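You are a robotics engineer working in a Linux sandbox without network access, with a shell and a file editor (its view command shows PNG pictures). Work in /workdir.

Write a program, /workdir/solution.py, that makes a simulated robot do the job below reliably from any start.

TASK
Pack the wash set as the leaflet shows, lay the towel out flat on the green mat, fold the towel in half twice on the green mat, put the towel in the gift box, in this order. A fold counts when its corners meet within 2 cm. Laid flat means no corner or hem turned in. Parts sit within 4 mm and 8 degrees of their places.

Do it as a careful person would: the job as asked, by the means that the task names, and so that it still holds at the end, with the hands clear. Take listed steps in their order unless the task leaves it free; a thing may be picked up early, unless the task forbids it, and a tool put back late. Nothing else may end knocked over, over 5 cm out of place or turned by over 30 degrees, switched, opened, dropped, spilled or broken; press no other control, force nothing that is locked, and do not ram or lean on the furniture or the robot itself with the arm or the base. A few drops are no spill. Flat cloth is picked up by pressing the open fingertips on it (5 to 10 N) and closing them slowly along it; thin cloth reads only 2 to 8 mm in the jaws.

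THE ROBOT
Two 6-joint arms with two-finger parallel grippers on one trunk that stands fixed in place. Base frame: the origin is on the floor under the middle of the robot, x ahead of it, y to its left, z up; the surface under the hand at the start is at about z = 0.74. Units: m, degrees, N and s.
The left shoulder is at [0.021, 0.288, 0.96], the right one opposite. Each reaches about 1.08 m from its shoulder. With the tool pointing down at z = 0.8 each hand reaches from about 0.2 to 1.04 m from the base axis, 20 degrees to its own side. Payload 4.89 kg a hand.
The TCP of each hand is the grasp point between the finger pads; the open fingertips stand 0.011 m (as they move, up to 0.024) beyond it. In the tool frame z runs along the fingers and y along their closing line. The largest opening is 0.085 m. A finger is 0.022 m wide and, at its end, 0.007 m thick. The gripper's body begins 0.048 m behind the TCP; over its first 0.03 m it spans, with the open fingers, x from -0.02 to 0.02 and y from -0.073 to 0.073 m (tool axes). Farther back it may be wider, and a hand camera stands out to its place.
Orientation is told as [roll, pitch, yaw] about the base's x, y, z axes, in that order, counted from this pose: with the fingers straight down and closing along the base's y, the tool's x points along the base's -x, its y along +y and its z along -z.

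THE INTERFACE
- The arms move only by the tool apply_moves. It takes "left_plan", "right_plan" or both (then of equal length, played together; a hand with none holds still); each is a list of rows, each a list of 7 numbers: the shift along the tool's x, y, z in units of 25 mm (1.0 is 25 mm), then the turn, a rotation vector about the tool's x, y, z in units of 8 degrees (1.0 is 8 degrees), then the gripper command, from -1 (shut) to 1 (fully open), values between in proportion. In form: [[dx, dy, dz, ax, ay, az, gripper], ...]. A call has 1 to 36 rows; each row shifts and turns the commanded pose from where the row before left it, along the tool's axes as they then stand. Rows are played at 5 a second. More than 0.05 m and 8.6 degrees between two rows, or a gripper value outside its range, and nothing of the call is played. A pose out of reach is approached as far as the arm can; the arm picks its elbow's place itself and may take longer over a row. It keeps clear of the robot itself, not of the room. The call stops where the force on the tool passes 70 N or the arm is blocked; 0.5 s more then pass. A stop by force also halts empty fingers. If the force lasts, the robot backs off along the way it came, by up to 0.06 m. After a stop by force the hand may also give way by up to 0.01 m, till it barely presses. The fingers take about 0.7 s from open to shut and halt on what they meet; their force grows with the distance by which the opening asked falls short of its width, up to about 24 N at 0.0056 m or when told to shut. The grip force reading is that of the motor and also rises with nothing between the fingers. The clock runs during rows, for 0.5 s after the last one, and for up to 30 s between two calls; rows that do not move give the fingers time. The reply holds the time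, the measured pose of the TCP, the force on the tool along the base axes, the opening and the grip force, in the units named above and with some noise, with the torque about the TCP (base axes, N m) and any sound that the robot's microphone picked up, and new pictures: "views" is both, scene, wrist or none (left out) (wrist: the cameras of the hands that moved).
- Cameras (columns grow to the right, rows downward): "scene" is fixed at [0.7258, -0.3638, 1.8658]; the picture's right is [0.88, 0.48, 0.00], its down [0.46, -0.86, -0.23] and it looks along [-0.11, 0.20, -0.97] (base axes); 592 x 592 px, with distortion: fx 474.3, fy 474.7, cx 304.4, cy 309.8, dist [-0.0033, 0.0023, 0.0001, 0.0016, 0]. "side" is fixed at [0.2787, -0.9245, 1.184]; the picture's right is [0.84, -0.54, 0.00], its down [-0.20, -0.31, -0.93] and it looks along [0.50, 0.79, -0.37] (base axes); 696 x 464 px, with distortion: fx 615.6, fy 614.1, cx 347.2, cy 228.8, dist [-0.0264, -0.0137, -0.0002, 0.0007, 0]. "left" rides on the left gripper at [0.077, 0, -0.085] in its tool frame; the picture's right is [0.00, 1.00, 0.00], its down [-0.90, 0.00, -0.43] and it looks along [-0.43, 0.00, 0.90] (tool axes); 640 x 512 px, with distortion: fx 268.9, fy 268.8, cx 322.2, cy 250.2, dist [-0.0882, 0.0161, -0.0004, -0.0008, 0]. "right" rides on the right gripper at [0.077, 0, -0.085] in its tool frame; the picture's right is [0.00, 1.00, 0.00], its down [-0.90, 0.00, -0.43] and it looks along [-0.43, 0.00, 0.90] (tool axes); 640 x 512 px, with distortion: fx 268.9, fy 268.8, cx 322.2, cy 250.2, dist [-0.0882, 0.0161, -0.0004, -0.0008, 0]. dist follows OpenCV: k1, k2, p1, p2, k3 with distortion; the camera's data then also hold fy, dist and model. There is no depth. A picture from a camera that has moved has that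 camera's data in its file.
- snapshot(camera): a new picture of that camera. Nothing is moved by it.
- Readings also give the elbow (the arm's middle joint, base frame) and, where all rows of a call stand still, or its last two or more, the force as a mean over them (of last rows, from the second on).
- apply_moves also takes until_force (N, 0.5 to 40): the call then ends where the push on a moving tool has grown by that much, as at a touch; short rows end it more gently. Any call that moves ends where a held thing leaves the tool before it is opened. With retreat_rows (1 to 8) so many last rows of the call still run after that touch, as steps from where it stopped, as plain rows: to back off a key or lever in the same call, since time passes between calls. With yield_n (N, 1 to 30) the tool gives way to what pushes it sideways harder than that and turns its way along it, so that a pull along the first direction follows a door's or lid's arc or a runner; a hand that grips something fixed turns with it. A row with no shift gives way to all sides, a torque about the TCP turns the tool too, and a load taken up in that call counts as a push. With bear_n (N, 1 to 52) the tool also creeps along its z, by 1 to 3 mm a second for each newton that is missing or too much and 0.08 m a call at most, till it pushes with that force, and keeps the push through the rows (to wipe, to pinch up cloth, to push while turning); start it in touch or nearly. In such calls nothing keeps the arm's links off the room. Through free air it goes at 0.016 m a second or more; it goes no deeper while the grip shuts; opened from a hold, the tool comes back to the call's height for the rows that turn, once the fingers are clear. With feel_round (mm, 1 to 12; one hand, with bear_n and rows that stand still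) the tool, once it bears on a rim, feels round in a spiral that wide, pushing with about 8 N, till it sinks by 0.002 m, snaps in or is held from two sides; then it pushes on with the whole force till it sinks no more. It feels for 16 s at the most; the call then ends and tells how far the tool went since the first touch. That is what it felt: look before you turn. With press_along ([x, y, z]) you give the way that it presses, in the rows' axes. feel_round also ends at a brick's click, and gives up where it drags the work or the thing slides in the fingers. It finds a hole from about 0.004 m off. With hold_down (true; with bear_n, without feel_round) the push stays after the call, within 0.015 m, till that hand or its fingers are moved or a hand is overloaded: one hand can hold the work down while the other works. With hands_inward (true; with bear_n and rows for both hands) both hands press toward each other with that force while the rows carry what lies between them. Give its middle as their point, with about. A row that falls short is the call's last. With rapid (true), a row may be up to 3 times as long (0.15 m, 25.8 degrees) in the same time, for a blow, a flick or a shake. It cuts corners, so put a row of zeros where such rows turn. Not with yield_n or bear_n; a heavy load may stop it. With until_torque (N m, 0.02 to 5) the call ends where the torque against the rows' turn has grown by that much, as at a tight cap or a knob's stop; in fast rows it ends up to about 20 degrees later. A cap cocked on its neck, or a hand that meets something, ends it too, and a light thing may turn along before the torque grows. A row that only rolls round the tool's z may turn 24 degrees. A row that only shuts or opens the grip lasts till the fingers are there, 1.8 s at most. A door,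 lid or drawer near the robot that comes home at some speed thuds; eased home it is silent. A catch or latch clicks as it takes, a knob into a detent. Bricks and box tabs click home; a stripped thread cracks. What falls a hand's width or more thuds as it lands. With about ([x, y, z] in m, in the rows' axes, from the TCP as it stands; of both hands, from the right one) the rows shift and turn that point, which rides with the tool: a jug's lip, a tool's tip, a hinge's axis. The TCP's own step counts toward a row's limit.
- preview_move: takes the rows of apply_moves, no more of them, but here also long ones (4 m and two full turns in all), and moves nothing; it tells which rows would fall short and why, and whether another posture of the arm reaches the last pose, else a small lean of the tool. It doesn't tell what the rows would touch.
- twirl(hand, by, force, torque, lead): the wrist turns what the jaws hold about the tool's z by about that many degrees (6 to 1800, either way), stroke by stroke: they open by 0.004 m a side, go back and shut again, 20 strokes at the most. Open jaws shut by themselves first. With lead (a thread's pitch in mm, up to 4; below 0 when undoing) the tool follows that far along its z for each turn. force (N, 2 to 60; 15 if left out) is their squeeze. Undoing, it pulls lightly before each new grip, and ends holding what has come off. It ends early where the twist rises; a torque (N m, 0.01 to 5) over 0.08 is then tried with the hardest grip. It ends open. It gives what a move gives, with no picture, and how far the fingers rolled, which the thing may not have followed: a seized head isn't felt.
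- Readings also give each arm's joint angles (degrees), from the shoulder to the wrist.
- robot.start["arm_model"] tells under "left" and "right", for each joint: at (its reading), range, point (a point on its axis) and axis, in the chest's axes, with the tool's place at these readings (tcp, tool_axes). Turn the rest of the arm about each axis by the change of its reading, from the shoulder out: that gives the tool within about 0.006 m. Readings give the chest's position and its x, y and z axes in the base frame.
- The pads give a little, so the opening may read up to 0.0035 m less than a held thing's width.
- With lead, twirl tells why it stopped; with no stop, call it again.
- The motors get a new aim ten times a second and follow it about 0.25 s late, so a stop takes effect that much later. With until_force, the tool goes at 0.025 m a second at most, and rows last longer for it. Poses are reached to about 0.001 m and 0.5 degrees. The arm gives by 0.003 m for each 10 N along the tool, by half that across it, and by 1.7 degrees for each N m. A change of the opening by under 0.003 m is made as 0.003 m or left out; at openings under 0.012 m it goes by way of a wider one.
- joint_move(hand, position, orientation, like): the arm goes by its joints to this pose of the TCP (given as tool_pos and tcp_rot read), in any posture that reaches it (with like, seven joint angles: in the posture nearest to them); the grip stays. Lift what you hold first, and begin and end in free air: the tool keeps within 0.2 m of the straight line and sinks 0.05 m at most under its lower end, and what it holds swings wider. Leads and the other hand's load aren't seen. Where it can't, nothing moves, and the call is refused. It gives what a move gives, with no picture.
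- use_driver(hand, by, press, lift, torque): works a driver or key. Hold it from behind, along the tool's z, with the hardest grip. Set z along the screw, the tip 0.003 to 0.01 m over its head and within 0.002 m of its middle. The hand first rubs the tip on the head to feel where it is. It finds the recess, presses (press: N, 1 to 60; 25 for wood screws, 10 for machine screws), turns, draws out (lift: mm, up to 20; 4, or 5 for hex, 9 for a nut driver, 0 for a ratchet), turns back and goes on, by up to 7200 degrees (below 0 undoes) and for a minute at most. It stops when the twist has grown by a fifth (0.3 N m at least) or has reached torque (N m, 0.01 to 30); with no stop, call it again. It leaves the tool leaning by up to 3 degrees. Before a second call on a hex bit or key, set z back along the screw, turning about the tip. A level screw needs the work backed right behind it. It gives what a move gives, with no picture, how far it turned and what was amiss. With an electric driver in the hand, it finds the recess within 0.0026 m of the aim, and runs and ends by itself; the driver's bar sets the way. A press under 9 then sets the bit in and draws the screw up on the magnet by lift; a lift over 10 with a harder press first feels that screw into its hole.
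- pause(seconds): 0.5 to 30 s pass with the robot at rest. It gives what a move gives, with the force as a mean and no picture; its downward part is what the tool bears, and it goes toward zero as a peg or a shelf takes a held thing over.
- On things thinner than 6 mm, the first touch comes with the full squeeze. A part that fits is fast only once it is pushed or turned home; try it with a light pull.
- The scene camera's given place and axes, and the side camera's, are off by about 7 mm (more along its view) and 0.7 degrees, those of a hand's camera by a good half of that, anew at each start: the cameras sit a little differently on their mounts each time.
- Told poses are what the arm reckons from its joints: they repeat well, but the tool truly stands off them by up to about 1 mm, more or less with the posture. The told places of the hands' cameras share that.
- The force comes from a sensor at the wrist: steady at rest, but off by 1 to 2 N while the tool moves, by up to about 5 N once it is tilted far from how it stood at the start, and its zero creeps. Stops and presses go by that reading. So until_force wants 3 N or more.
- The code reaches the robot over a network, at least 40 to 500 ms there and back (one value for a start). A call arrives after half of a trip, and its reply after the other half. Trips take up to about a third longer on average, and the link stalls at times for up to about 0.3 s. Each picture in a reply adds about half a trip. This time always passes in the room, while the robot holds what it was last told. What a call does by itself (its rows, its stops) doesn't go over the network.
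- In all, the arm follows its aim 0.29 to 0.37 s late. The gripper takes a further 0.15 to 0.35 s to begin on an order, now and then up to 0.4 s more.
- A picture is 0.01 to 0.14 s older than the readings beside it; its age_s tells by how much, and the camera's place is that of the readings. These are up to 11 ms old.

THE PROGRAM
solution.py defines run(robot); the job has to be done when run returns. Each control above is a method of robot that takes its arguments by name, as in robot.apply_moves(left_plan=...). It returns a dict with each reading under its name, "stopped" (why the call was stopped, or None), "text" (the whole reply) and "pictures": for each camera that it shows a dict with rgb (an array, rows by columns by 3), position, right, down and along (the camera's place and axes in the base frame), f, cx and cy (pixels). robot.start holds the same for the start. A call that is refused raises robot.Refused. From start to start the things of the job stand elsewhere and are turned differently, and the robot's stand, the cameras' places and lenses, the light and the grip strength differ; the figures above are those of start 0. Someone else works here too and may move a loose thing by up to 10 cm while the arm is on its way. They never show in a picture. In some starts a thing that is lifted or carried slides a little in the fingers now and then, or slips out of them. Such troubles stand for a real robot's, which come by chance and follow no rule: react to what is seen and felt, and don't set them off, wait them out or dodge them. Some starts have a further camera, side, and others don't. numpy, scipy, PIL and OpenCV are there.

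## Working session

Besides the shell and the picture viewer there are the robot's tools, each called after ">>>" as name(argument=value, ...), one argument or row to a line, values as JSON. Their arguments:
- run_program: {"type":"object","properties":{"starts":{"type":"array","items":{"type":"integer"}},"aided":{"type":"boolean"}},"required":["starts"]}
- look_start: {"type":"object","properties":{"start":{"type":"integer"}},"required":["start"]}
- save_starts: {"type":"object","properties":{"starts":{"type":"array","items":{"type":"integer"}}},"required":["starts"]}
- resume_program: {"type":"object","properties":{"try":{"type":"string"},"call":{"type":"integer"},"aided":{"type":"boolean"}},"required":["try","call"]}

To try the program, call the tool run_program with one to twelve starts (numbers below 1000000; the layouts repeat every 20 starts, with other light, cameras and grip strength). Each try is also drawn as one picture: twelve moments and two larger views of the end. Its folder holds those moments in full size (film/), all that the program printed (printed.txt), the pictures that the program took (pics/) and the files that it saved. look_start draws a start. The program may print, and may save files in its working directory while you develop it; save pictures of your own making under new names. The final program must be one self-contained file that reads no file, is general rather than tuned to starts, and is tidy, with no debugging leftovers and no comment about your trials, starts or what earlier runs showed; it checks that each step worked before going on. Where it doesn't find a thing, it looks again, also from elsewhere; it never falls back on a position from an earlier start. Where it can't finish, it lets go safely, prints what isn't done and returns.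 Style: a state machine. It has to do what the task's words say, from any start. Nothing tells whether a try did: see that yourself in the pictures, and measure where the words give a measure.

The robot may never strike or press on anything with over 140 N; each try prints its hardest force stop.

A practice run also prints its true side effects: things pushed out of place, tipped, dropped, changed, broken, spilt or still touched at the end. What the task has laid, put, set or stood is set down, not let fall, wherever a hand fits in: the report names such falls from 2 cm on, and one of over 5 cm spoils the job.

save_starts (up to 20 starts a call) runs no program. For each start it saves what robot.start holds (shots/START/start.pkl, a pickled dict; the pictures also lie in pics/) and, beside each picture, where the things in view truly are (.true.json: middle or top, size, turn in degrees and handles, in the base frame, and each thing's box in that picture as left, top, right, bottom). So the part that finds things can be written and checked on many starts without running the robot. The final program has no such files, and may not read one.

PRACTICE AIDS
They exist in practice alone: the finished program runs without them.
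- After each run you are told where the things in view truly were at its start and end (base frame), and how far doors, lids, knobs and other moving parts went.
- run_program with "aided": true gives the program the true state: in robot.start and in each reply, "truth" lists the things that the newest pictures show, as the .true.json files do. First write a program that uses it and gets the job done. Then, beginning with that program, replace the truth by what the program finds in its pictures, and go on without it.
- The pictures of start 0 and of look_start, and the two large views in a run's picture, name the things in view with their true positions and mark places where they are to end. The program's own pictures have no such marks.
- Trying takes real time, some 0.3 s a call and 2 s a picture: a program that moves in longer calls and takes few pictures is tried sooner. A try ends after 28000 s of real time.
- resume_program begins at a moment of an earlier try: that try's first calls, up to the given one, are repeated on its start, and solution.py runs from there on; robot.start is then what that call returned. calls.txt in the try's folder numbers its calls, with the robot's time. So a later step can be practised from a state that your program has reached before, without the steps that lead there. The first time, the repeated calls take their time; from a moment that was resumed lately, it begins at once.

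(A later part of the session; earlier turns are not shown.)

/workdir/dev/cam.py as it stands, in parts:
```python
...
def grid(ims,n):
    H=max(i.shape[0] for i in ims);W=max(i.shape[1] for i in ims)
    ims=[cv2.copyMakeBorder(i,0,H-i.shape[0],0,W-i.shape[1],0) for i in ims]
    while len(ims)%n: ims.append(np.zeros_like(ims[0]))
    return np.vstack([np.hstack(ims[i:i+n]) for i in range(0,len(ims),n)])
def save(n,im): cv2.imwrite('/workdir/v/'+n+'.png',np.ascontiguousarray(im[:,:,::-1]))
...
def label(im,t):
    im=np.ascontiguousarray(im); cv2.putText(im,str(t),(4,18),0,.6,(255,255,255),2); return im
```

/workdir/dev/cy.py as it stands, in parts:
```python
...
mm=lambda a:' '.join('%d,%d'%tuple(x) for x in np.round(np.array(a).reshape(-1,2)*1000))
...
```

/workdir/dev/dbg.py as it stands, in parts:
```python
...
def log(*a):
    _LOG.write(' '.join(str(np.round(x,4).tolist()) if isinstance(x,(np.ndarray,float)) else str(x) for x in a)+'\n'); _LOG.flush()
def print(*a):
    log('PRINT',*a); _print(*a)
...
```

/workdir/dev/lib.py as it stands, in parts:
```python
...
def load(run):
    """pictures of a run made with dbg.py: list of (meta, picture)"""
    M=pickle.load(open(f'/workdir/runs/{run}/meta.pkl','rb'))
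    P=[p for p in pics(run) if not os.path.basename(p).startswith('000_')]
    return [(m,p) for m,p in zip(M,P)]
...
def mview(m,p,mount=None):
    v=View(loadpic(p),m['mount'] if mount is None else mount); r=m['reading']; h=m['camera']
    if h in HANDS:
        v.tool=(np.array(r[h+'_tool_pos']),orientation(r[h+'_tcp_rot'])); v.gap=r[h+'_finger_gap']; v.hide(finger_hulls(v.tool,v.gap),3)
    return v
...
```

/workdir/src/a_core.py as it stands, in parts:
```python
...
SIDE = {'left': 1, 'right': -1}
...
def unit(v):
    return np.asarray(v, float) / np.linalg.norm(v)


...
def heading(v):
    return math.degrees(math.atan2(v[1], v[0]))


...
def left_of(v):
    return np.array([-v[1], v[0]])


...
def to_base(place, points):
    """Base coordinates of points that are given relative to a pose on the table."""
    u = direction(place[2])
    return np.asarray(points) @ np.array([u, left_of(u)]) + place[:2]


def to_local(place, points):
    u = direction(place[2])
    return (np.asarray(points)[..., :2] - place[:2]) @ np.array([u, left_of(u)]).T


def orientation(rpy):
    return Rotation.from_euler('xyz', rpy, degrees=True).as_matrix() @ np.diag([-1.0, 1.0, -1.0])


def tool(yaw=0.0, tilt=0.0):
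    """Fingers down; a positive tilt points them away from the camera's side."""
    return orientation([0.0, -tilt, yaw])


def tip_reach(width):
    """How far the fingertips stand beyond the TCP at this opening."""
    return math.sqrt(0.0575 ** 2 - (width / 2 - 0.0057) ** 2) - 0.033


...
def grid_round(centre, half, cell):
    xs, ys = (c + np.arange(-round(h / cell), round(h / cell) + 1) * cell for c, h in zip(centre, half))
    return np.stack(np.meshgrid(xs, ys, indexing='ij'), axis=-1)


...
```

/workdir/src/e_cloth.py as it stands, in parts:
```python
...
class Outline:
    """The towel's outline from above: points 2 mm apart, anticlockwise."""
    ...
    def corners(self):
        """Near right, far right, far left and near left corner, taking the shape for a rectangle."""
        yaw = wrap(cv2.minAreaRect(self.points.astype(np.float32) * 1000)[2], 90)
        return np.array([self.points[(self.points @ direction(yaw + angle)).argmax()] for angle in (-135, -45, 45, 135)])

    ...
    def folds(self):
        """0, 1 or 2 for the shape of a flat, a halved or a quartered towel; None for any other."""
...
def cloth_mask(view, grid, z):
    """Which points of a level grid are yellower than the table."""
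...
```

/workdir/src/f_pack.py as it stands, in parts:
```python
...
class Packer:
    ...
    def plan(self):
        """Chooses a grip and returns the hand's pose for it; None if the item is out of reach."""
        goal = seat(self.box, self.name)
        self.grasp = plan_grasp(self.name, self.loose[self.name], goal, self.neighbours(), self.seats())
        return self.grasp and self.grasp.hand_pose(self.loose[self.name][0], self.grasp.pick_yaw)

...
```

View /workdir/v/a.png

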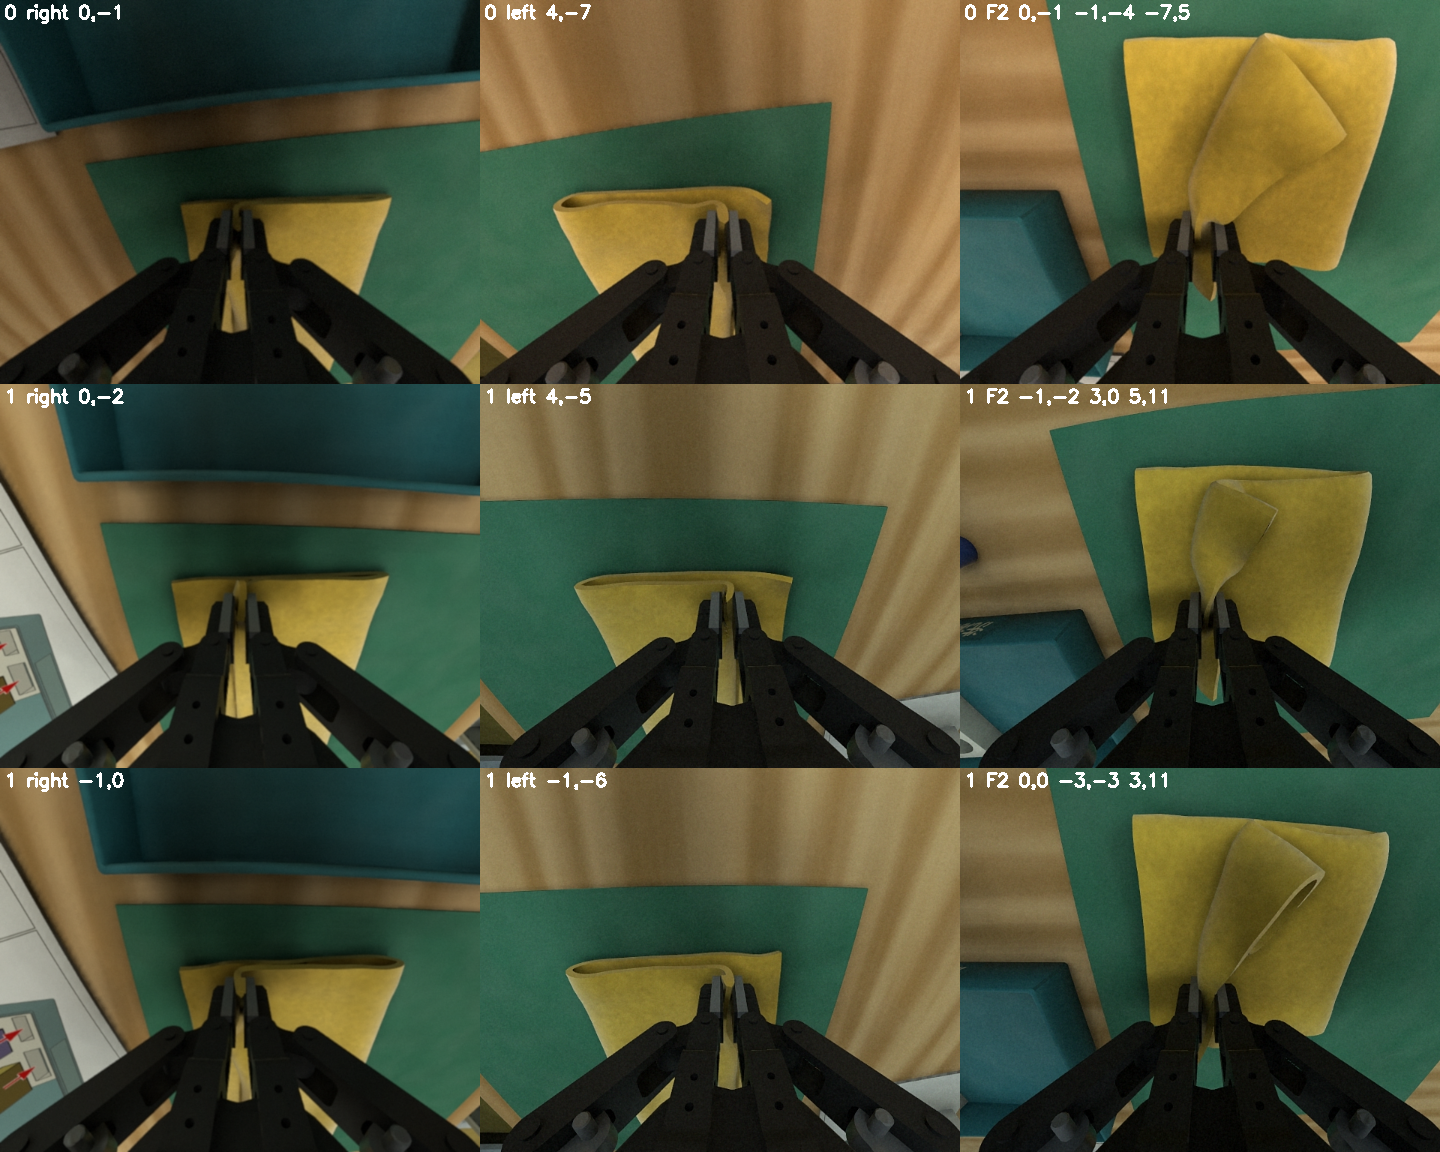

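```bash
cd /workdir/dev; cat > t51.py <<'EOF'
from cy import *
D=pickle.load(open('/tmp/ds.pkl','rb'))
X=[]
for c in [c for c in D if c.get('pre_fold_first')]:
    C=c['C']['fold_first']; F=c['C']['flat']
    out=-left_of(unit((F[3]-F[0])[:2]))
    for m,p in c['pre_fold_first']:
        h=m['camera']; v=mview(m,p); d=(C[2]-C[3] if h=='left' else C[1]-C[0])[:2]@out
        tip=(v.tool[0]+v.tool[1][:,2]*tip_reach(v.gap))[:2]
        place=np.array([*tip,heading(out)])
        loc=grid_round((-.04,SIDE[h]*.005),(.11,.035),.0005); g=to_base(place,loc)
        res=[]
        for z,sg in((.752,-1),(.746,1)):
            k=cloth_mask(v,g,z).astype(np.uint8); k=cv2.morphologyEx(k,cv2.MORPH_OPEN,np.ones((5,5),np.uint8))
            n,lab,st,_=cv2.connectedComponentsWithStats(k); k=lab==1+st[1:,4].argmax()
            lane=abs(loc[0,:,1]-SIDE[h]*.002)<.006
            xs=np.where(k[:,lane],sg*loc[:,lane,0],-1).max(0); res.append(sg*np.median(xs))
        P=np.array(m['truth']['towel']['own_corners'])[c['order']]; b=to_local(place,P[3 if h=='left' else 0])[0]
        X.append((h=='left',d*1000,res[0]*1000,res[1]*1000,b*1000,v.gap*1000,v.tool[1][2,2]))
        print(c['s'],h,np.round(X[-1],1))
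X=np.array(X)
for name,cols in(('none',[0]),('crease',[0,2]),('both',[0,2,3]),('true b',[0,2,4]),('gap',[0,2,3,5]),('gap b',[0,4,5])):
    A=np.c_[np.ones(len(X)),X[:,cols]]; w=np.linalg.lstsq(A,X[:,1],rcond=None)[0]; print(name,np.round(w,2),np.std(A@w-X[:,1]).round(2))
EOF
python3 t51.py
```

```text
0 right [  0.    0.1 -92.  -13.   38.    4.7  -1. ]
0 left [   1.     4.8 -106.   -14.5   27.6    4.7   -1. ]
1 right [  0.   -0.1 -89.5 -14.5  44.4   6.   -1. ]
1 left [   1.     3.8 -102.5   44.    42.2    6.4   -1. ]
1 right [   0.    -1.  -105.    40.    38.2    4.    -1. ]
1 left [   1.    -1.  -106.    38.    35.8    5.2   -1. ]
10 right [   0.    -6.9 -107.5  -13.    32.4    3.2   -1. ]
10 left [  1.   -3.7 -98.5  41.   38.1   4.8  -1. ]
10 right [   0.    -8.8 -104.5  -14.    40.7    5.1   -1. ]
10 left [  1.   -8.8 -99.  -14.   41.9   5.1  -1. ]
12 right [   0.     8.9 -104.    30.    27.2    4.8   -1. ]
12 left [   1.     0.6 -112.5  -14.5   28.2    4.    -1. ]
14 right [  0.   -5.1 -80.   51.5  50.2   7.3  -1. ]
14 left [   1.     8.9 -107.5   37.5   34.     5.3   -1. ]
14 right [  0.    6.9 -94.5  47.   46.1   5.9  -1. ]
14 left [  1.   -0.9 -91.  -14.   38.1   6.4  -1. ]
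16 right [  0.    1.  -80.5  53.   50.6   6.   -1. ]
16 left [   1.     6.9 -106.   -14.5   34.2    4.7   -1. ]
16 right [  0.    5.  -99.5  37.   35.6   4.5  -1. ]
16 left [  1.   -0.9 -97.5  37.5  33.8   4.5  -1. ]
17 right [  0.   -0.2 -66.   52.5  49.6   7.2  -1. ]
17 left [   1.    12.7 -109.    33.    28.8    5.2   -1. ]
17 right [  0.    2.1 -93.5  42.   42.2   4.8  -1. ]
17 left [   1.    -1.7 -100.    42.5   37.3    6.4   -1. ]
2 right [   0.     5.2 -100.    39.5   38.8    5.8   -1. ]
2 left [   1.     8.6 -112.   -16.5   26.2    4.3   -1. ]
2 right [   0.     7.9 -102.    34.    32.     6.8   -1. ]
2 left [   1.     2.1 -107.5  -14.    33.7    5.    -1. ]
5 right [  0.   -3.  -80.5  50.   48.9   7.3  -1. ]
5 left [   1.     7.  -107.5   32.5   28.8    5.    -1. ]
5 right [  0.    0.8 -91.  -13.   47.8   6.3  -1. ]
5 left [   1.     4.5 -105.5   30.    26.3    5.    -1. ]
7 right [   0.    -4.  -101.5   34.5   32.     4.    -1. ]
7 left [   1.    -6.1 -102.   -15.    38.2    5.3   -1. ]
7 right [   0.    -6.  -103.    35.    35.1    4.    -1. ]
7 left [   1.    -8.1 -106.   -14.5   39.4    5.3   -1. ]
8 right [  0.   -1.  -89.5  41.5  39.4   4.4  -1. ]
8 left [  1.   -1.9 -93.  -13.   37.7   4.8  -1. ]
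8 right [   0.     6.8 -102.    37.    35.1    4.8   -1. ]
8 left [  1.    1.  -90.   50.5  46.8   6.8  -1. ]
9 right [  0.   -2.1 -80.   51.   49.7   7.   -1. ]
9 left [  1.    3.9 -98.5  41.5  36.3   6.3  -1. ]
9 right [ 0.00e+00  1.00e-01 -1.01e+02 -1.60e+01  4.06e+01  7.00e+00 -1.00e+00]
9 left [   1.     7.2 -110.   -13.    29.6    4.1   -1. ]
none [0.3  1.47] 5.19
crease [-13.56   0.13  -0.15] 5.03
both [-21.74   0.51  -0.22   0.07] 4.73
true b [31.67 -0.3   0.12 -0.49] 4.68
gap [-37.97  -0.07  -0.31   0.06   1.32] 4.63
gap b [11.95 -1.71 -0.66  2.8 ] 4.23
```

```bash
cd /workdir/dev; cat > t52.py <<'EOF'
from cy import *
D=pickle.load(open('/tmp/ds.pkl','rb'))
X=[]
for c in D:
    if c['O']['flat'] is None or c['O']['fold_first'] is None: continue
    A,B=Outline(c['O']['flat']),Outline(c['O']['fold_first'])
    if B.folds()!=1: continue
    a,b=A.corners(),B.corners(); C=c['C']['fold_first'][:,:2]; F=c['C']['flat'][:,:2]
    out=-left_of(unit(a[2]-a[1]))
    for h,(n,f,top,bot) in (('R',(0,1,1,0)),('L',(3,2,2,3))):
        d=(C[top]-C[bot])@out; mv=(C[bot]-F[bot])@out
        side=(b[f]-b[n])@out; grow=(b[f]-a[f])@out; cre=(a[f]-b[n])@out; full=(a[f]-a[n])@out
        X.append(np.array([h=='L',d,mv,side,grow,cre,full])*[1,1e3,1e3,1e3,1e3,1e3,1e3])
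X=np.array(X); X=X[np.argsort(X[:,1])]
print(np.round(X[::3],1))
for name,cols in(('none',[0]),('crease',[0,5]),('both',[0,4,5]),('all',[0,4,5,6])):
    A=np.c_[np.ones(len(X)),X[:,cols]]; w=np.linalg.lstsq(A,X[:,1],rcond=None)[0]; print(name,np.round(w,2),np.std(A@w-X[:,1]).round(2))
EOF
python3 t52.py
```

```text
[[ 0.000e+00 -9.200e+00 -2.000e+00  1.375e+02 -1.160e+01  1.491e+02
   2.907e+02]
 [ 1.000e+00 -8.800e+00 -8.200e+00  1.426e+02 -1.070e+01  1.533e+02
   2.904e+02]
 [ 0.000e+00 -7.200e+00 -6.100e+00  1.422e+02 -1.160e+01  1.538e+02
   2.942e+02]
 [ 0.000e+00 -6.000e+00 -3.000e+00  1.442e+02 -4.600e+00  1.488e+02
   2.963e+02]
 [ 0.000e+00 -6.000e+00 -3.000e+00  1.437e+02 -8.700e+00  1.523e+02
   2.928e+02]
 [ 1.000e+00 -5.300e+00 -1.280e+01  1.464e+02 -1.590e+01  1.624e+02
   2.968e+02]
 [ 0.000e+00 -4.900e+00  3.000e+00  1.398e+02 -5.100e+00  1.449e+02
   2.907e+02]
 [ 0.000e+00 -4.000e+00 -5.000e+00  1.399e+02 -1.090e+01  1.508e+02
   2.911e+02]
 [ 0.000e+00 -3.900e+00  4.000e+00  1.403e+02 -5.300e+00  1.456e+02
   2.901e+02]
 [ 1.000e+00 -3.700e+00 -5.200e+00  1.464e+02 -6.900e+00  1.534e+02
   2.929e+02]
 [ 1.000e+00 -3.200e+00 -8.900e+00  1.446e+02 -1.250e+01  1.571e+02
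   2.928e+02]
 [ 0.000e+00 -3.000e+00  1.000e+00  1.403e+02 -6.700e+00  1.471e+02
   2.893e+02]
 [ 0.000e+00 -2.100e+00  1.900e+00  1.446e+02 -2.800e+00  1.475e+02
   2.967e+02]
 [ 0.000e+00 -2.000e+00 -2.000e+00  1.444e+02 -7.400e+00  1.518e+02
   2.930e+02]
 [ 1.000e+00 -1.900e+00 -1.200e+01  1.448e+02 -1.320e+01  1.580e+02
   2.987e+02]
 [ 1.000e+00 -1.500e+00  2.600e+00  1.485e+02 -1.800e+00  1.504e+02
   2.968e+02]
 [ 0.000e+00 -1.000e+00 -9.000e-01  1.462e+02 -6.000e-01  1.468e+02
   2.910e+02]
 [ 1.000e+00 -9.000e-01 -1.310e+01  1.467e+02 -1.270e+01  1.593e+02
   2.948e+02]
 [ 0.000e+00 -6.000e-01 -1.400e+00  1.462e+02 -6.000e-01  1.468e+02
   2.908e+02]
 [ 1.000e+00 -1.000e-01 -7.000e+00  1.462e+02 -8.900e+00  1.551e+02
   2.981e+02]
 [ 1.000e+00 -0.000e+00 -5.000e+00  1.484e+02 -4.100e+00  1.526e+02
   2.928e+02]
 [ 0.000e+00  1.000e-01 -6.000e-01  1.485e+02  4.000e-01  1.481e+02
   2.912e+02]
 [ 1.000e+00  7.000e-01 -5.300e+00  1.505e+02 -5.800e+00  1.563e+02
   2.984e+02]
 [ 0.000e+00  1.000e+00  5.000e+00  1.425e+02  2.200e+00  1.403e+02
   2.925e+02]
 [ 1.000e+00  1.000e+00 -1.600e+01  1.429e+02 -1.840e+01  1.613e+02
   2.985e+02]
 [ 0.000e+00  2.000e+00  5.000e+00  1.418e+02  3.100e+00  1.387e+02
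   2.887e+02]
 [ 0.000e+00  2.100e+00  3.000e+00  1.503e+02  8.200e+00  1.420e+02
   2.927e+02]
 [ 1.000e+00  3.400e+00 -7.100e+00  1.449e+02 -2.600e+00  1.475e+02
   2.987e+02]
 [ 1.000e+00  3.900e+00 -1.200e+01  1.476e+02 -9.300e+00  1.569e+02
   2.982e+02]
 [ 1.000e+00  4.900e+00 -5.800e+00  1.480e+02 -1.000e-01  1.481e+02
   2.986e+02]
 [ 1.000e+00  5.000e+00 -1.700e+01  1.450e+02 -1.050e+01  1.555e+02
   2.947e+02]
 [ 0.000e+00  5.200e+00 -7.800e+00  1.444e+02 -7.700e+00  1.522e+02
   2.908e+02]
 [ 0.000e+00  6.000e+00 -1.000e+00  1.462e+02  2.500e+00  1.437e+02
   2.867e+02]
 [ 0.000e+00  6.800e+00 -4.700e+00  1.467e+02  3.400e+00  1.433e+02
   2.965e+02]
 [ 1.000e+00  7.000e+00 -1.500e+01  1.443e+02 -7.700e+00  1.520e+02
   2.947e+02]
 [ 1.000e+00  7.200e+00 -1.110e+01  1.443e+02 -7.200e+00  1.515e+02
   2.967e+02]
 [ 1.000e+00  8.000e+00 -1.130e+01  1.472e+02 -2.600e+00  1.499e+02
   2.968e+02]
 [ 1.000e+00  8.900e+00 -1.390e+01  1.464e+02 -2.900e+00  1.493e+02
   2.944e+02]
 [ 1.000e+00  1.120e+01 -1.310e+01  1.495e+02  1.000e-01  1.494e+02
   2.947e+02]
 [ 1.000e+00  1.710e+01 -1.410e+01  1.541e+02  5.100e+00  1.490e+02
   2.968e+02]]
none [-1.38  3.86] 4.89
crease [39.97  5.61 -0.28] 4.48
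both [-30.22   4.27   0.55   0.21] 4.07
all [-147.31    2.76    0.53    0.18    0.42] 3.95
```

```bash
cd /workdir/dev; cat > t53.py <<'EOF'
from cy import *
np.set_printoptions(suppress=True,linewidth=150)
D=pickle.load(open('/tmp/ds.pkl','rb'))
T=[]
for c in D:
    C=c['C']['fold_first'][:,:2]; m,p=c['L']['fold_first']
    for top,bot in((1,0),(2,3)): T.append((C[top][0]-C[bot][0],c,top,bot))
T.sort(key=lambda t:t[0]); rows=[]
for d,c,top,bot in T[:8]+T[56:64]+T[-8:]:
    C=c['C']['fold_first'][:,:2]; v=mview(*c['L']['fold_first']); res=.00025
    g=grid_round(C[bot],(.03,.03),res)[::-1,::-1]; im=np.ascontiguousarray(v.plan(v.rgb,g,.751))
    px=lambda q:tuple(int(round(x)) for x in ((C[bot]+.03-q)/res)[::-1])
    for q in c['O']['fold_first']: cv2.circle(im,px(q),0,(255,255,255))
    cv2.circle(im,px(C[bot]),3,(255,0,0)); cv2.circle(im,px(C[top]),3,(0,0,255))
    rows.append(label(im,f"{c['s']} {mm(C[top]-C[bot])} z{c['C']['fold_first'][top,2]*1000-742:.0f},{c['C']['fold_first'][bot,2]*1000-742:.0f}"))
save('a',grid(rows,8))
EOF
python3 t53.py
```

```text
(no output)
```

View /workdir/v/a.png

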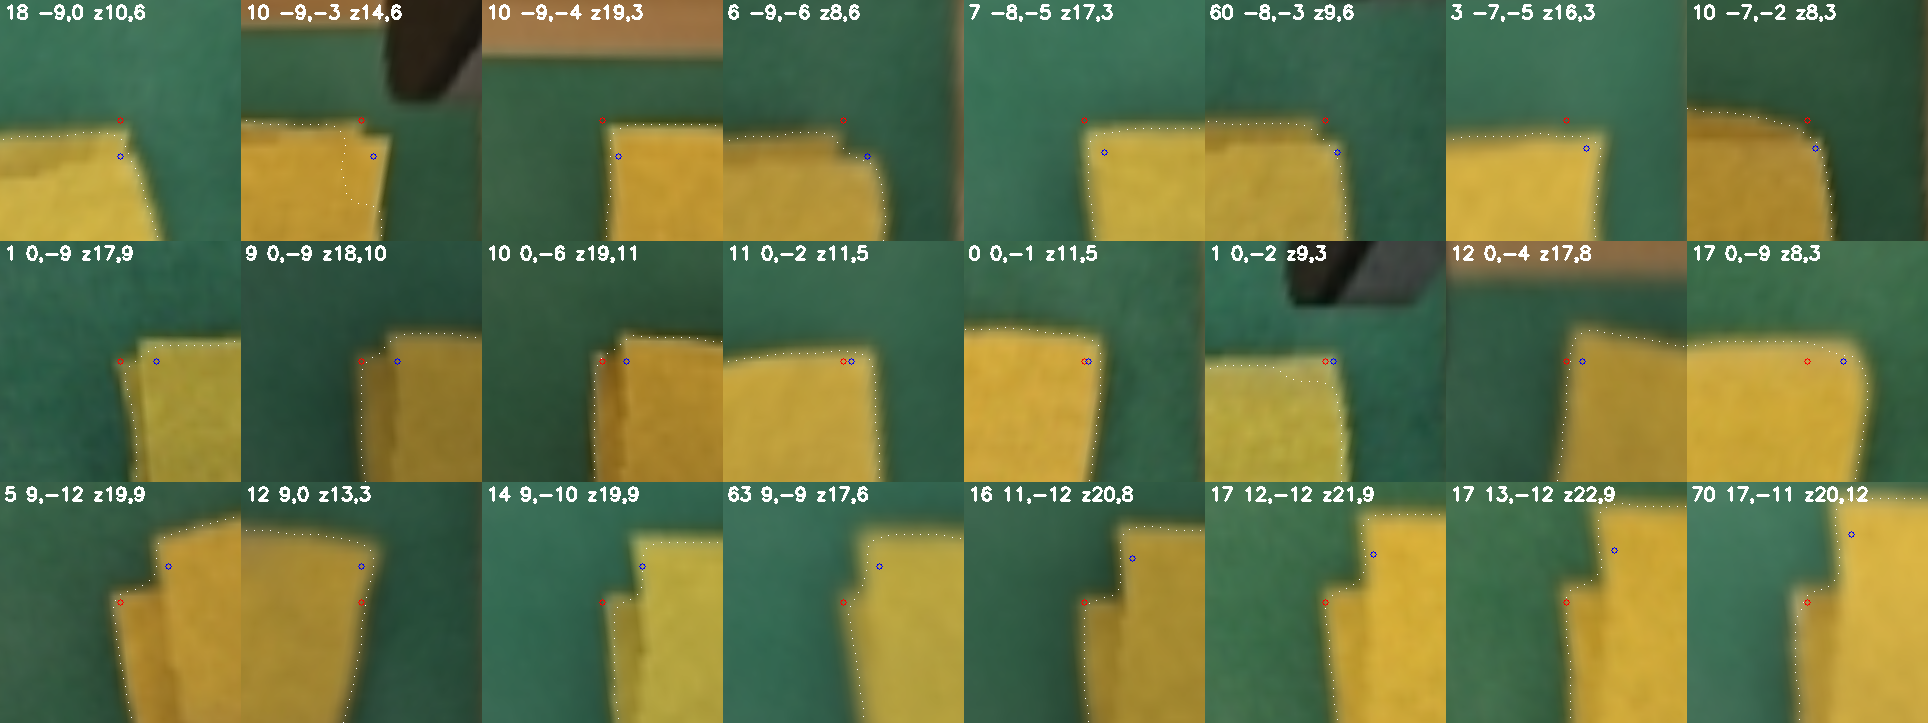

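```bash
cd /workdir/dev; awk '/STATE fold_first/{f=1} f' ../runs/024_start70/log.txt | head -48 | cut -c1-260
```

```text
STATE fold_first soap
  [pinch] t=330.6/884 l p=[0.5308, 0.1369, 0.8357] r=[3.6, -0.1, -89.5] F=[0.4, 0.7, -1.1] gap=0.0446 gf=0.1 r p=[0.5322, -0.1281, 0.8359] r=[-3.8, 0.0, 90.4] F=[0.6, 0.2, -0.3] gap=0.0454 gf=0.1 
   towel [[0.51, 0.151, 0.745], [0.515, -0.141, 0.751], [0.803, -0.146, 0.749], [0.804, 0.14, 0.758]] 0.99
  look 46 right Tfold_first
    agrees True
   towel [[0.51, 0.151, 0.745], [0.515, -0.141, 0.751], [0.803, -0.146, 0.749], [0.804, 0.14, 0.758]] 0.99
  look 47 left Tfold_first
    agrees True
  [pinch] t=332.4/889 l p=[0.5309, 0.1367, 0.7709] r=[3.6, -0.1, -89.5] F=[-0.2, 0.7, 0.1] gap=0.0454 gf=0.0 r p=[0.5327, -0.1279, 0.7713] r=[-3.7, 0.0, 90.4] F=[-0.1, 0.5, 0.3] gap=0.0454 gf=0.1 
  [gather] t=341.7/913 r p=[0.5345, -0.1283, 0.7688] r=[-3.9, -0.2, 90.4] F=[0.2, 1.7, 8.3] gap=0.0072 gf=13.6 l p=[0.5318, 0.1365, 0.7686] r=[4.0, -0.3, -89.2] F=[1.5, -1.2, 5.6] gap=0.0043 gf=34.7 
    PINCH True [0.0072, 0.0043]
  [convey] t=344.6/922 l p=[0.6976, 0.1296, 0.8322] r=[0.0, 0.3, -90.3] F=[-0.2, 0.5, -1.3] gap=0.0043 gf=35.1 r p=[0.6997, -0.1338, 0.8325] r=[0.2, 0.1, 90.1] F=[-0.3, 0.4, 0.0] gap=0.0072 gf=12.3 
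  [convey] t=346.5/929 l p=[0.7647, 0.1278, 0.7799] r=[-0.1, -0.3, -90.7] F=[-0.1, 0.4, -1.3] gap=0.0043 gf=34.2 r p=[0.7565, -0.1368, 0.7803] r=[0.0, 0.1, 89.2] F=[-0.7, 0.4, 0.8] gap=0.0072 gf=12.5 
  [stroke_out] t=350.2/939 l p=[0.8175, 0.1274, 0.84] r=[0.1, 0.0, -90.8] F=[0.0, 0.5, -1.1] gap=0.0292 gf=0.0 r p=[0.8093, -0.1378, 0.8392] r=[-0.1, 0.1, 89.2] F=[-0.1, 0.3, -0.6] gap=0.0299 gf=0.1 
STATE judge_towel soap
  [look_at_towel] t=354.0/942 l p=[0.6365, 0.0152, 1.0511] r=[-0.2, 0.1, 0.0] F=[0.2, 0.2, -1.2] gap=0.0853 gf=0.2 r p=[0.4308, -0.3549, 0.999] r=[-0.3, -0.2, 44.9] F=[0.1, 0.3, 0.0] gap=0.0853 gf=0.1 
   towel [[0.807, 0.138, 0.762], [0.803, -0.153, 0.749], [0.807, -0.146, 0.745], [0.79, 0.149, 0.754]] 0.51
  look 48 left Tfold_first
    outline 0.51 [0.1421, 0.2954, 0.1548, 0.2989] [[0.6615, -0.1509], [0.8036, -0.1548], [0.8152, 0.1404], [0.6606, 0.148]]
    folds 1
STATE draw_near soap
  [draw_near] t=358.6/949 l p=[0.6966, 0.0985, 0.7802] r=[0.2, 0.2, -0.1] F=[0.7, 0.6, -0.5] gap=0.0 gf=25.7 r p=[0.6961, -0.1014, 0.7797] r=[0.0, 0.3, -0.1] F=[0.0, 0.2, 0.1] gap=0.0 gf=25.6 
  [draw_near] t=362.9/961 l p=[0.5569, 0.105, 0.7721] r=[0.1, -0.1, 0.0] F=[1.8, 0.2, 2.5] gap=0.0 gf=25.7 r p=[0.5558, -0.0955, 0.7724] r=[0.1, 0.1, -0.1] F=[1.6, 0.5, 3.2] gap=0.0 gf=26.4 
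  [draw_near] t=365.1/964 l p=[0.5562, 0.1052, 0.8401] r=[0.1, 0.0, -0.1] F=[0.5, 0.2, -1.4] gap=0.0 gf=25.9 r p=[0.5559, -0.0947, 0.8411] r=[0.1, 0.2, -0.1] F=[0.3, 0.6, -0.4] gap=0.0 gf=25.7 
STATE judge_towel soap
  [look_at_towel] t=367.2/966 l p=[0.6368, 0.015, 1.0516] r=[0.0, 0.0, 0.0] F=[0.7, 0.2, -1.2] gap=0.0853 gf=0.0 r p=[0.4311, -0.3549, 0.9981] r=[-0.2, -0.5, 44.8] F=[0.3, 0.9, -0.3] gap=0.0853 gf=0.1 
   towel [[0.668, 0.144, 0.762], [0.663, -0.147, 0.749], [0.667, -0.141, 0.745], [0.651, 0.155, 0.754]] 0.52
  look 49 left Tdraw_near
    outline 0.504 [0.142, 0.2959, 0.1506, 0.3002] [[0.5222, -0.1452], [0.6641, -0.1487], [0.6723, 0.1471], [0.5219, 0.155]]
    folds 1
STATE fold_second soap
  [pinch] t=369.5/970 l p=[0.6225, 0.1402, 0.8377] r=[-7.8, 0.0, -0.7] F=[0.6, 0.3, -0.7] gap=0.0454 gf=0.0 
   towel [[0.668, 0.144, 0.762], [0.663, -0.147, 0.749], [0.667, -0.141, 0.745], [0.651, 0.155, 0.754]] 0.52
  look 50 left Tfold_second
    agrees True
  [pinch] t=371.2/973 l p=[0.6229, 0.14, 0.7773] r=[-7.7, 0.1, -0.6] F=[0.9, 0.4, -0.4] gap=0.0454 gf=0.0 
  [gather] t=376.3/986 l p=[0.6232, 0.1383, 0.771] r=[-7.9, -0.2, -0.8] F=[0.7, -0.4, 6.6] gap=0.0076 gf=24.8 
    PINCH True [0.0076]
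  [convey] t=379.2/997 l p=[0.619, -0.0372, 0.829] r=[0.3, 0.3, -0.6] F=[0.5, 0.9, -1.5] gap=0.0068 gf=21.2 
  [convey] t=380.7/1002 l p=[0.6176, -0.1028, 0.7925] r=[0.0, 0.1, -1.2] F=[0.3, 0.9, -0.9] gap=0.0068 gf=21.6 
  [stroke_out] t=384.4/1010 l p=[0.6172, -0.1593, 0.8514] r=[-0.1, 0.0, -0.7] F=[0.2, 0.4, -1.2] gap=0.0367 gf=0.0 
STATE judge_towel soap
  [look_at_towel] t=386.3/1012 l p=[0.6109, -0.0248, 1.0508] r=[-0.4, -0.2, 0.0] F=[0.3, 0.4, -0.7] gap=0.0853 gf=0.1 r p=[0.4318, -0.3544, 1.0002] r=[0.3, 0.3, 45.4] F=[-0.2, 0.4, -0.5] gap=0.0853 gf=0.1 
   towel [[0.666, -0.14, 0.758], [0.668, -0.136, 0.748], [0.671, -0.129, 0.745], [0.647, -0.137, 0.765]] 0.27
  look 51 left Tfold_second
    outline 0.24 [0.1421, 0.1467, 0.1412, 0.1336] [[0.5231, -0.128], [0.6648, -0.1385], [0.6674, 0.0082], [0.5262, 0.0055]]
    folds 2
STATE slide_out soap
```

```bash
cd /workdir/dev; cat > t54.py <<'EOF'
from cy import *
import re
np.set_printoptions(suppress=True,linewidth=170)
D=pickle.load(open('/tmp/ds.pkl','rb'))
def parse(l):
    o={}
    for h,p,r,gap,gf in re.findall(r'([lr]) p=(\[.*?\]) r=(\[.*?\]) F=\[.*?\] gap=(\S+) gf=(\S+)',l):
        R=orientation(eval(r)); o['left' if h=='l' else 'right']=dict(tip=np.array(eval(p))+R[:,2]*tip_reach(float(gap)),R=R,gap=float(gap),gf=float(gf))
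    return o
def segs(r,name):
    out=[];cur=None
    for l in open(f'/workdir/runs/{r}/log.txt'):
        if l.startswith('STATE'):
            cur=[] if l.split()[1]==name else None
            if cur is not None: out.append(cur)
        elif cur is not None and l.startswith('  ['): cur.append((l.split(']')[0][3:],parse(l)))
    return out
def attach(D,name):
    from collections import defaultdict
    by=defaultdict(list)
    for c in D:
        if name in c['C']: by[c['run']].append(c)
    for r,cs in by.items():
        S=[s for s in segs(r,name) if any(k.startswith('stroke') or k=='_so2' for k,_ in s)]
        if len(S)==len(cs):
            for c,s in zip(cs,S): c['seg_'+name]=s
if __name__=='__main__':
  attach(D,'fold_first'); X=[]
  for c in D:
    s=c.get('seg_fold_first')
    if not s: continue
    ks=[k for k,_ in s]; i=max(j for j,k in enumerate(ks) if k.startswith('stroke') or k=='_so2'); gi=[j for j,k in enumerate(ks) if k=='gather']
    if not gi: print(ks); continue
    F=c['C']['flat']; C=c['C']['fold_first']; out=-left_of(unit((F[3]-F[0])[:2])); pl=lambda p:np.array([*p[:2],heading(out)])
    for h,top,bot in(('right',1,0),('left',2,3)):
        g=s[gi[-1]][1][h]; e=s[i-1][1][h]; pre=s[gi[0]-1][1][h]
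        ins=-to_local(pl(g['tip']),F[top])*[1,-SIDE[h]]; mv=to_local(pl(F[bot]),C[bot]); lead=to_local(pl(e['tip']),C[top])*[1,SIDE[h]]; d=to_local(pl(C[bot]),C[top])
        X.append([int(c['run'][:3]),c['s'],h=='left',*ins*1e3,g['gap']*1e3,e['gap']*1e3,len(gi),np.degrees(np.arccos(-e['R'][2,2])),F[top,2]*1e3-742,*mv*1e3,*lead*1e3,*d*1e3])
  X=np.array(X); np.save('/tmp/X1.npy',X)
  print('run s left ins_x ins_y gap gap_end ngath lean ztop mvx mvy leadx leady dx dy')
  for h in(0,1): Y=X[X[:,2]==h]; print(np.round(Y[np.argsort(Y[:,6])][::2],1))
EOF
python3 t54.py
```

```text
['pinch', 'pinch', 'pinch', 'convey', 'convey', 'stroke_out']
['pinch', 'pinch', 'pinch', 'convey', 'convey', 'stroke_out']
['pinch', 'pinch', 'pinch', 'convey', 'convey', 'stroke_out']
['pinch', 'pinch', 'pinch', 'convey', 'convey', 'stroke_out']
['pinch', 'pinch', 'pinch', 'convey', 'convey', 'stroke_out']
['pinch', 'pinch', 'pinch', 'convey', 'convey', 'stroke_out']
['pinch', 'pinch', 'pinch', 'convey', 'convey', 'stroke_out']
['pinch', 'pinch', 'pinch', 'convey', 'convey', 'stroke_out']
['pinch', 'pinch', 'pinch', 'convey', 'convey', 'stroke_out']
['pinch', 'pinch', 'pinch', 'convey', 'convey', 'stroke_out']
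['pinch', 'pinch', 'pinch', 'convey', 'convey', 'stroke_out']
['pinch', 'pinch', 'pinch', 'convey', 'convey', 'stroke_out']
['pinch', 'pinch', 'pinch', 'convey', 'convey', 'stroke_out']
['pinch', 'pinch', 'pinch', 'convey', 'convey', 'stroke_out']
['pinch', 'pinch', 'pinch', 'convey', 'convey', 'stroke_out']
['pinch', 'pinch', 'pinch', 'convey', 'convey', 'stroke_out']
['pinch', 'pinch', 'pinch', 'convey', 'convey', 'stroke_out']
['pinch', 'pinch', 'pinch', 'convey', 'convey', 'stroke_out']
['pinch', 'pinch', 'pinch', 'convey', 'convey', 'stroke_out']
['pinch', 'pinch', 'pinch', 'convey', 'convey', 'stroke_out']
['pinch', 'pinch', 'pinch', 'convey', 'convey', 'stroke_out']
['pinch', 'pinch', 'pinch', 'convey', 'convey', 'stroke_out']
['pinch', 'pinch', 'pinch', 'convey', 'convey', 'stroke_out']
run s left ins_x ins_y gap gap_end ngath lean ztop mvx mvy leadx leady dx dy
[[ 24.   66.    0.   16.3  12.6   3.2   2.7   1.   32.   10.   -2.   -3.   29.4  14.   -2.   -3. ]
 [ 24.   68.    0.   16.2  10.9   4.3   3.6   1.   12.2   9.   -3.   -2.   28.7  10.9  -6.   -2. ]
 [ 18.    7.    0.   18.9  13.5   5.9   4.    1.    5.6   3.   -3.    0.   30.1   8.8  -6.   -1.9]
 [ 18.    7.    0.   17.7  13.7   4.7   4.    1.    8.1   8.   -5.   -3.   29.   10.9  -4.    1. ]
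 [ 24.   67.    0.   17.2  11.4   4.8   4.    1.    7.8   9.   -3.9  -4.1  28.1  11.3  -4.   -1.1]
 [ 24.   64.    0.   21.   14.2   6.    4.3   1.    7.6   8.   -1.   -2.   37.8   8.8  -3.    0.1]
 [ 18.   16.    0.   21.   16.5   7.5   4.5   1.    0.2   4.   -2.9  -3.1  40.5  12.4   5.    0.1]
 [ 18.   12.    0.   19.5  14.5   6.4   4.8   1.    0.4   3.  -14.6  -4.1  34.1  11.8   8.9   1.3]
 [ 18.   17.    0.   21.8  14.2   6.    4.8   1.   14.1   3.    3.    0.1  43.3   7.5   2.1  -1.9]
 [ 24.   65.    0.   20.8  13.2   7.7   5.6   1.    8.    9.   10.    0.6  55.5  13.4   4.2  -3.7]
 [ 18.    2.    0.   19.4  15.7   6.1   5.8   1.    9.9   7.   -7.8  -2.5  44.9  15.9   5.2  -2.7]
 [ 18.   16.    0.   20.1  13.9   6.    6.    1.    0.1  10.    7.   -2.   52.6  13.    1.   -1. ]
 [ 24.   60.    0.   19.7  14.8   8.2   6.1   1.    0.2   8.    0.   -1.   36.4  12.2  -8.   -3. ]
 [ 24.   63.    0.   22.9  14.8   7.4   6.2   1.    0.4   3.  -12.6  -3.2  41.3  12.9  -1.1  -0.8]
 [ 24.   62.    0.   17.2  15.1   7.5   6.7   1.    7.9   6.   -6.   -3.   45.    9.4   2.    1. ]
 [ 18.    9.    0.   20.1  16.3   8.1   7.    1.    0.3   3.   -5.9  -3.1  42.7  14.    0.1  -3. ]
 [ 18.   17.    0.   21.4  13.1   8.1   7.2   1.   17.8   8.    3.1   1.9  50.3  14.8  -0.2  -9. ]
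 [ 18.    5.    0.   19.2  14.5   7.6   7.3   1.    4.1  10.    1.    0.   46.9  16.7  -3.   -6. ]
 [ 24.   71.    0.   20.8  12.6  12.8  12.4   1.   14.2   9.    5.    1.9  55.6  12.5   0.9  -3. ]]
[[ 17.    6.    1.   19.7  15.    6.8   4.    1.    0.1   3.   -7.7   4.5  31.5  12.7  -4.5  -7.7]
 [ 18.    9.    1.   19.4  15.5   4.8   4.1   1.    0.2   8.  -11.1   6.8  37.8  12.4   7.2  -9.9]
 [ 24.   70.    1.   23.6  14.5   4.3   4.3   1.    0.3   3.  -14.    9.   42.3  10.5  17.  -10.9]
 [ 24.   61.    1.   19.4  16.4   7.6   4.4   1.    0.1   3.  -11.    4.1  32.   12.9  -0.1  -9. ]
 [ 24.   67.    1.   20.1  15.9   6.    4.4   1.    0.4   3.  -12.1   2.8  29.7  13.   -1.9  -7. ]
 [ 24.   65.    1.   24.   15.6   7.3   4.6   1.    0.2   3.   -7.1   1.5  38.4  15.7   3.4  -5.8]
 [ 18.    0.    1.   21.9  15.1   7.6   4.7   1.    0.1   3.   -5.7   6.4  39.3  11.4   4.8  -6.5]
 [ 18.   10.    1.   21.4  15.6   7.2   4.8   1.    0.2   3.   -5.2   3.8  34.4  11.6  -3.7  -7.2]
 [ 17.    6.    1.   19.3  15.9   6.4   4.8   1.    0.2   3.  -14.9   6.3  38.9  17.6   6.9  -4.1]
 [ 18.    2.    1.   17.7  13.4   6.8   5.    1.    0.1  11.  -13.3   0.9  36.8  11.2   2.1  -6.7]
 [ 18.    5.    1.   22.2  14.5   5.6   5.    1.    0.2   3.  -15.    4.9  36.8  10.8   7.  -11. ]
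 [ 18.    1.    1.   21.3  13.6   6.8   5.2   1.    0.    8.  -15.    4.9  35.8  15.   -1.   -6. ]
 [ 24.   66.    1.   22.3  15.    6.5   5.3   1.    0.4   3.  -11.    5.1  36.7  11.4   2.9  -9. ]
 [ 18.    7.    1.   17.6  17.    6.5   5.3   1.    0.1   3.  -12.9   5.2  30.3  16.6  -8.1  -4.9]
 [ 24.   62.    1.   16.7  14.7   7.3   6.    1.    0.2   4.  -15.    2.1  31.9  13.9  -7.   -5. ]
 [ 24.   69.    1.   23.5  14.6   6.8   6.1   1.    0.1   3.   38.1  -4.4  92.9   3.3   6.2  -9.9]
 [ 18.    1.    1.   23.   13.7   7.2   6.4   1.    0.3   3.   -8.8   4.3  47.   11.2   3.8  -5.2]
 [ 18.   14.    1.   20.6  17.9   7.9   6.4   1.    0.1   3.  -13.1   2.5  37.2  19.7  -0.9  -2. ]
 [ 18.    8.    1.   19.6  13.2   6.8   6.8   1.    4.1  11.   -6.    0.8  47.8  14.    1.   -1. ]]
```

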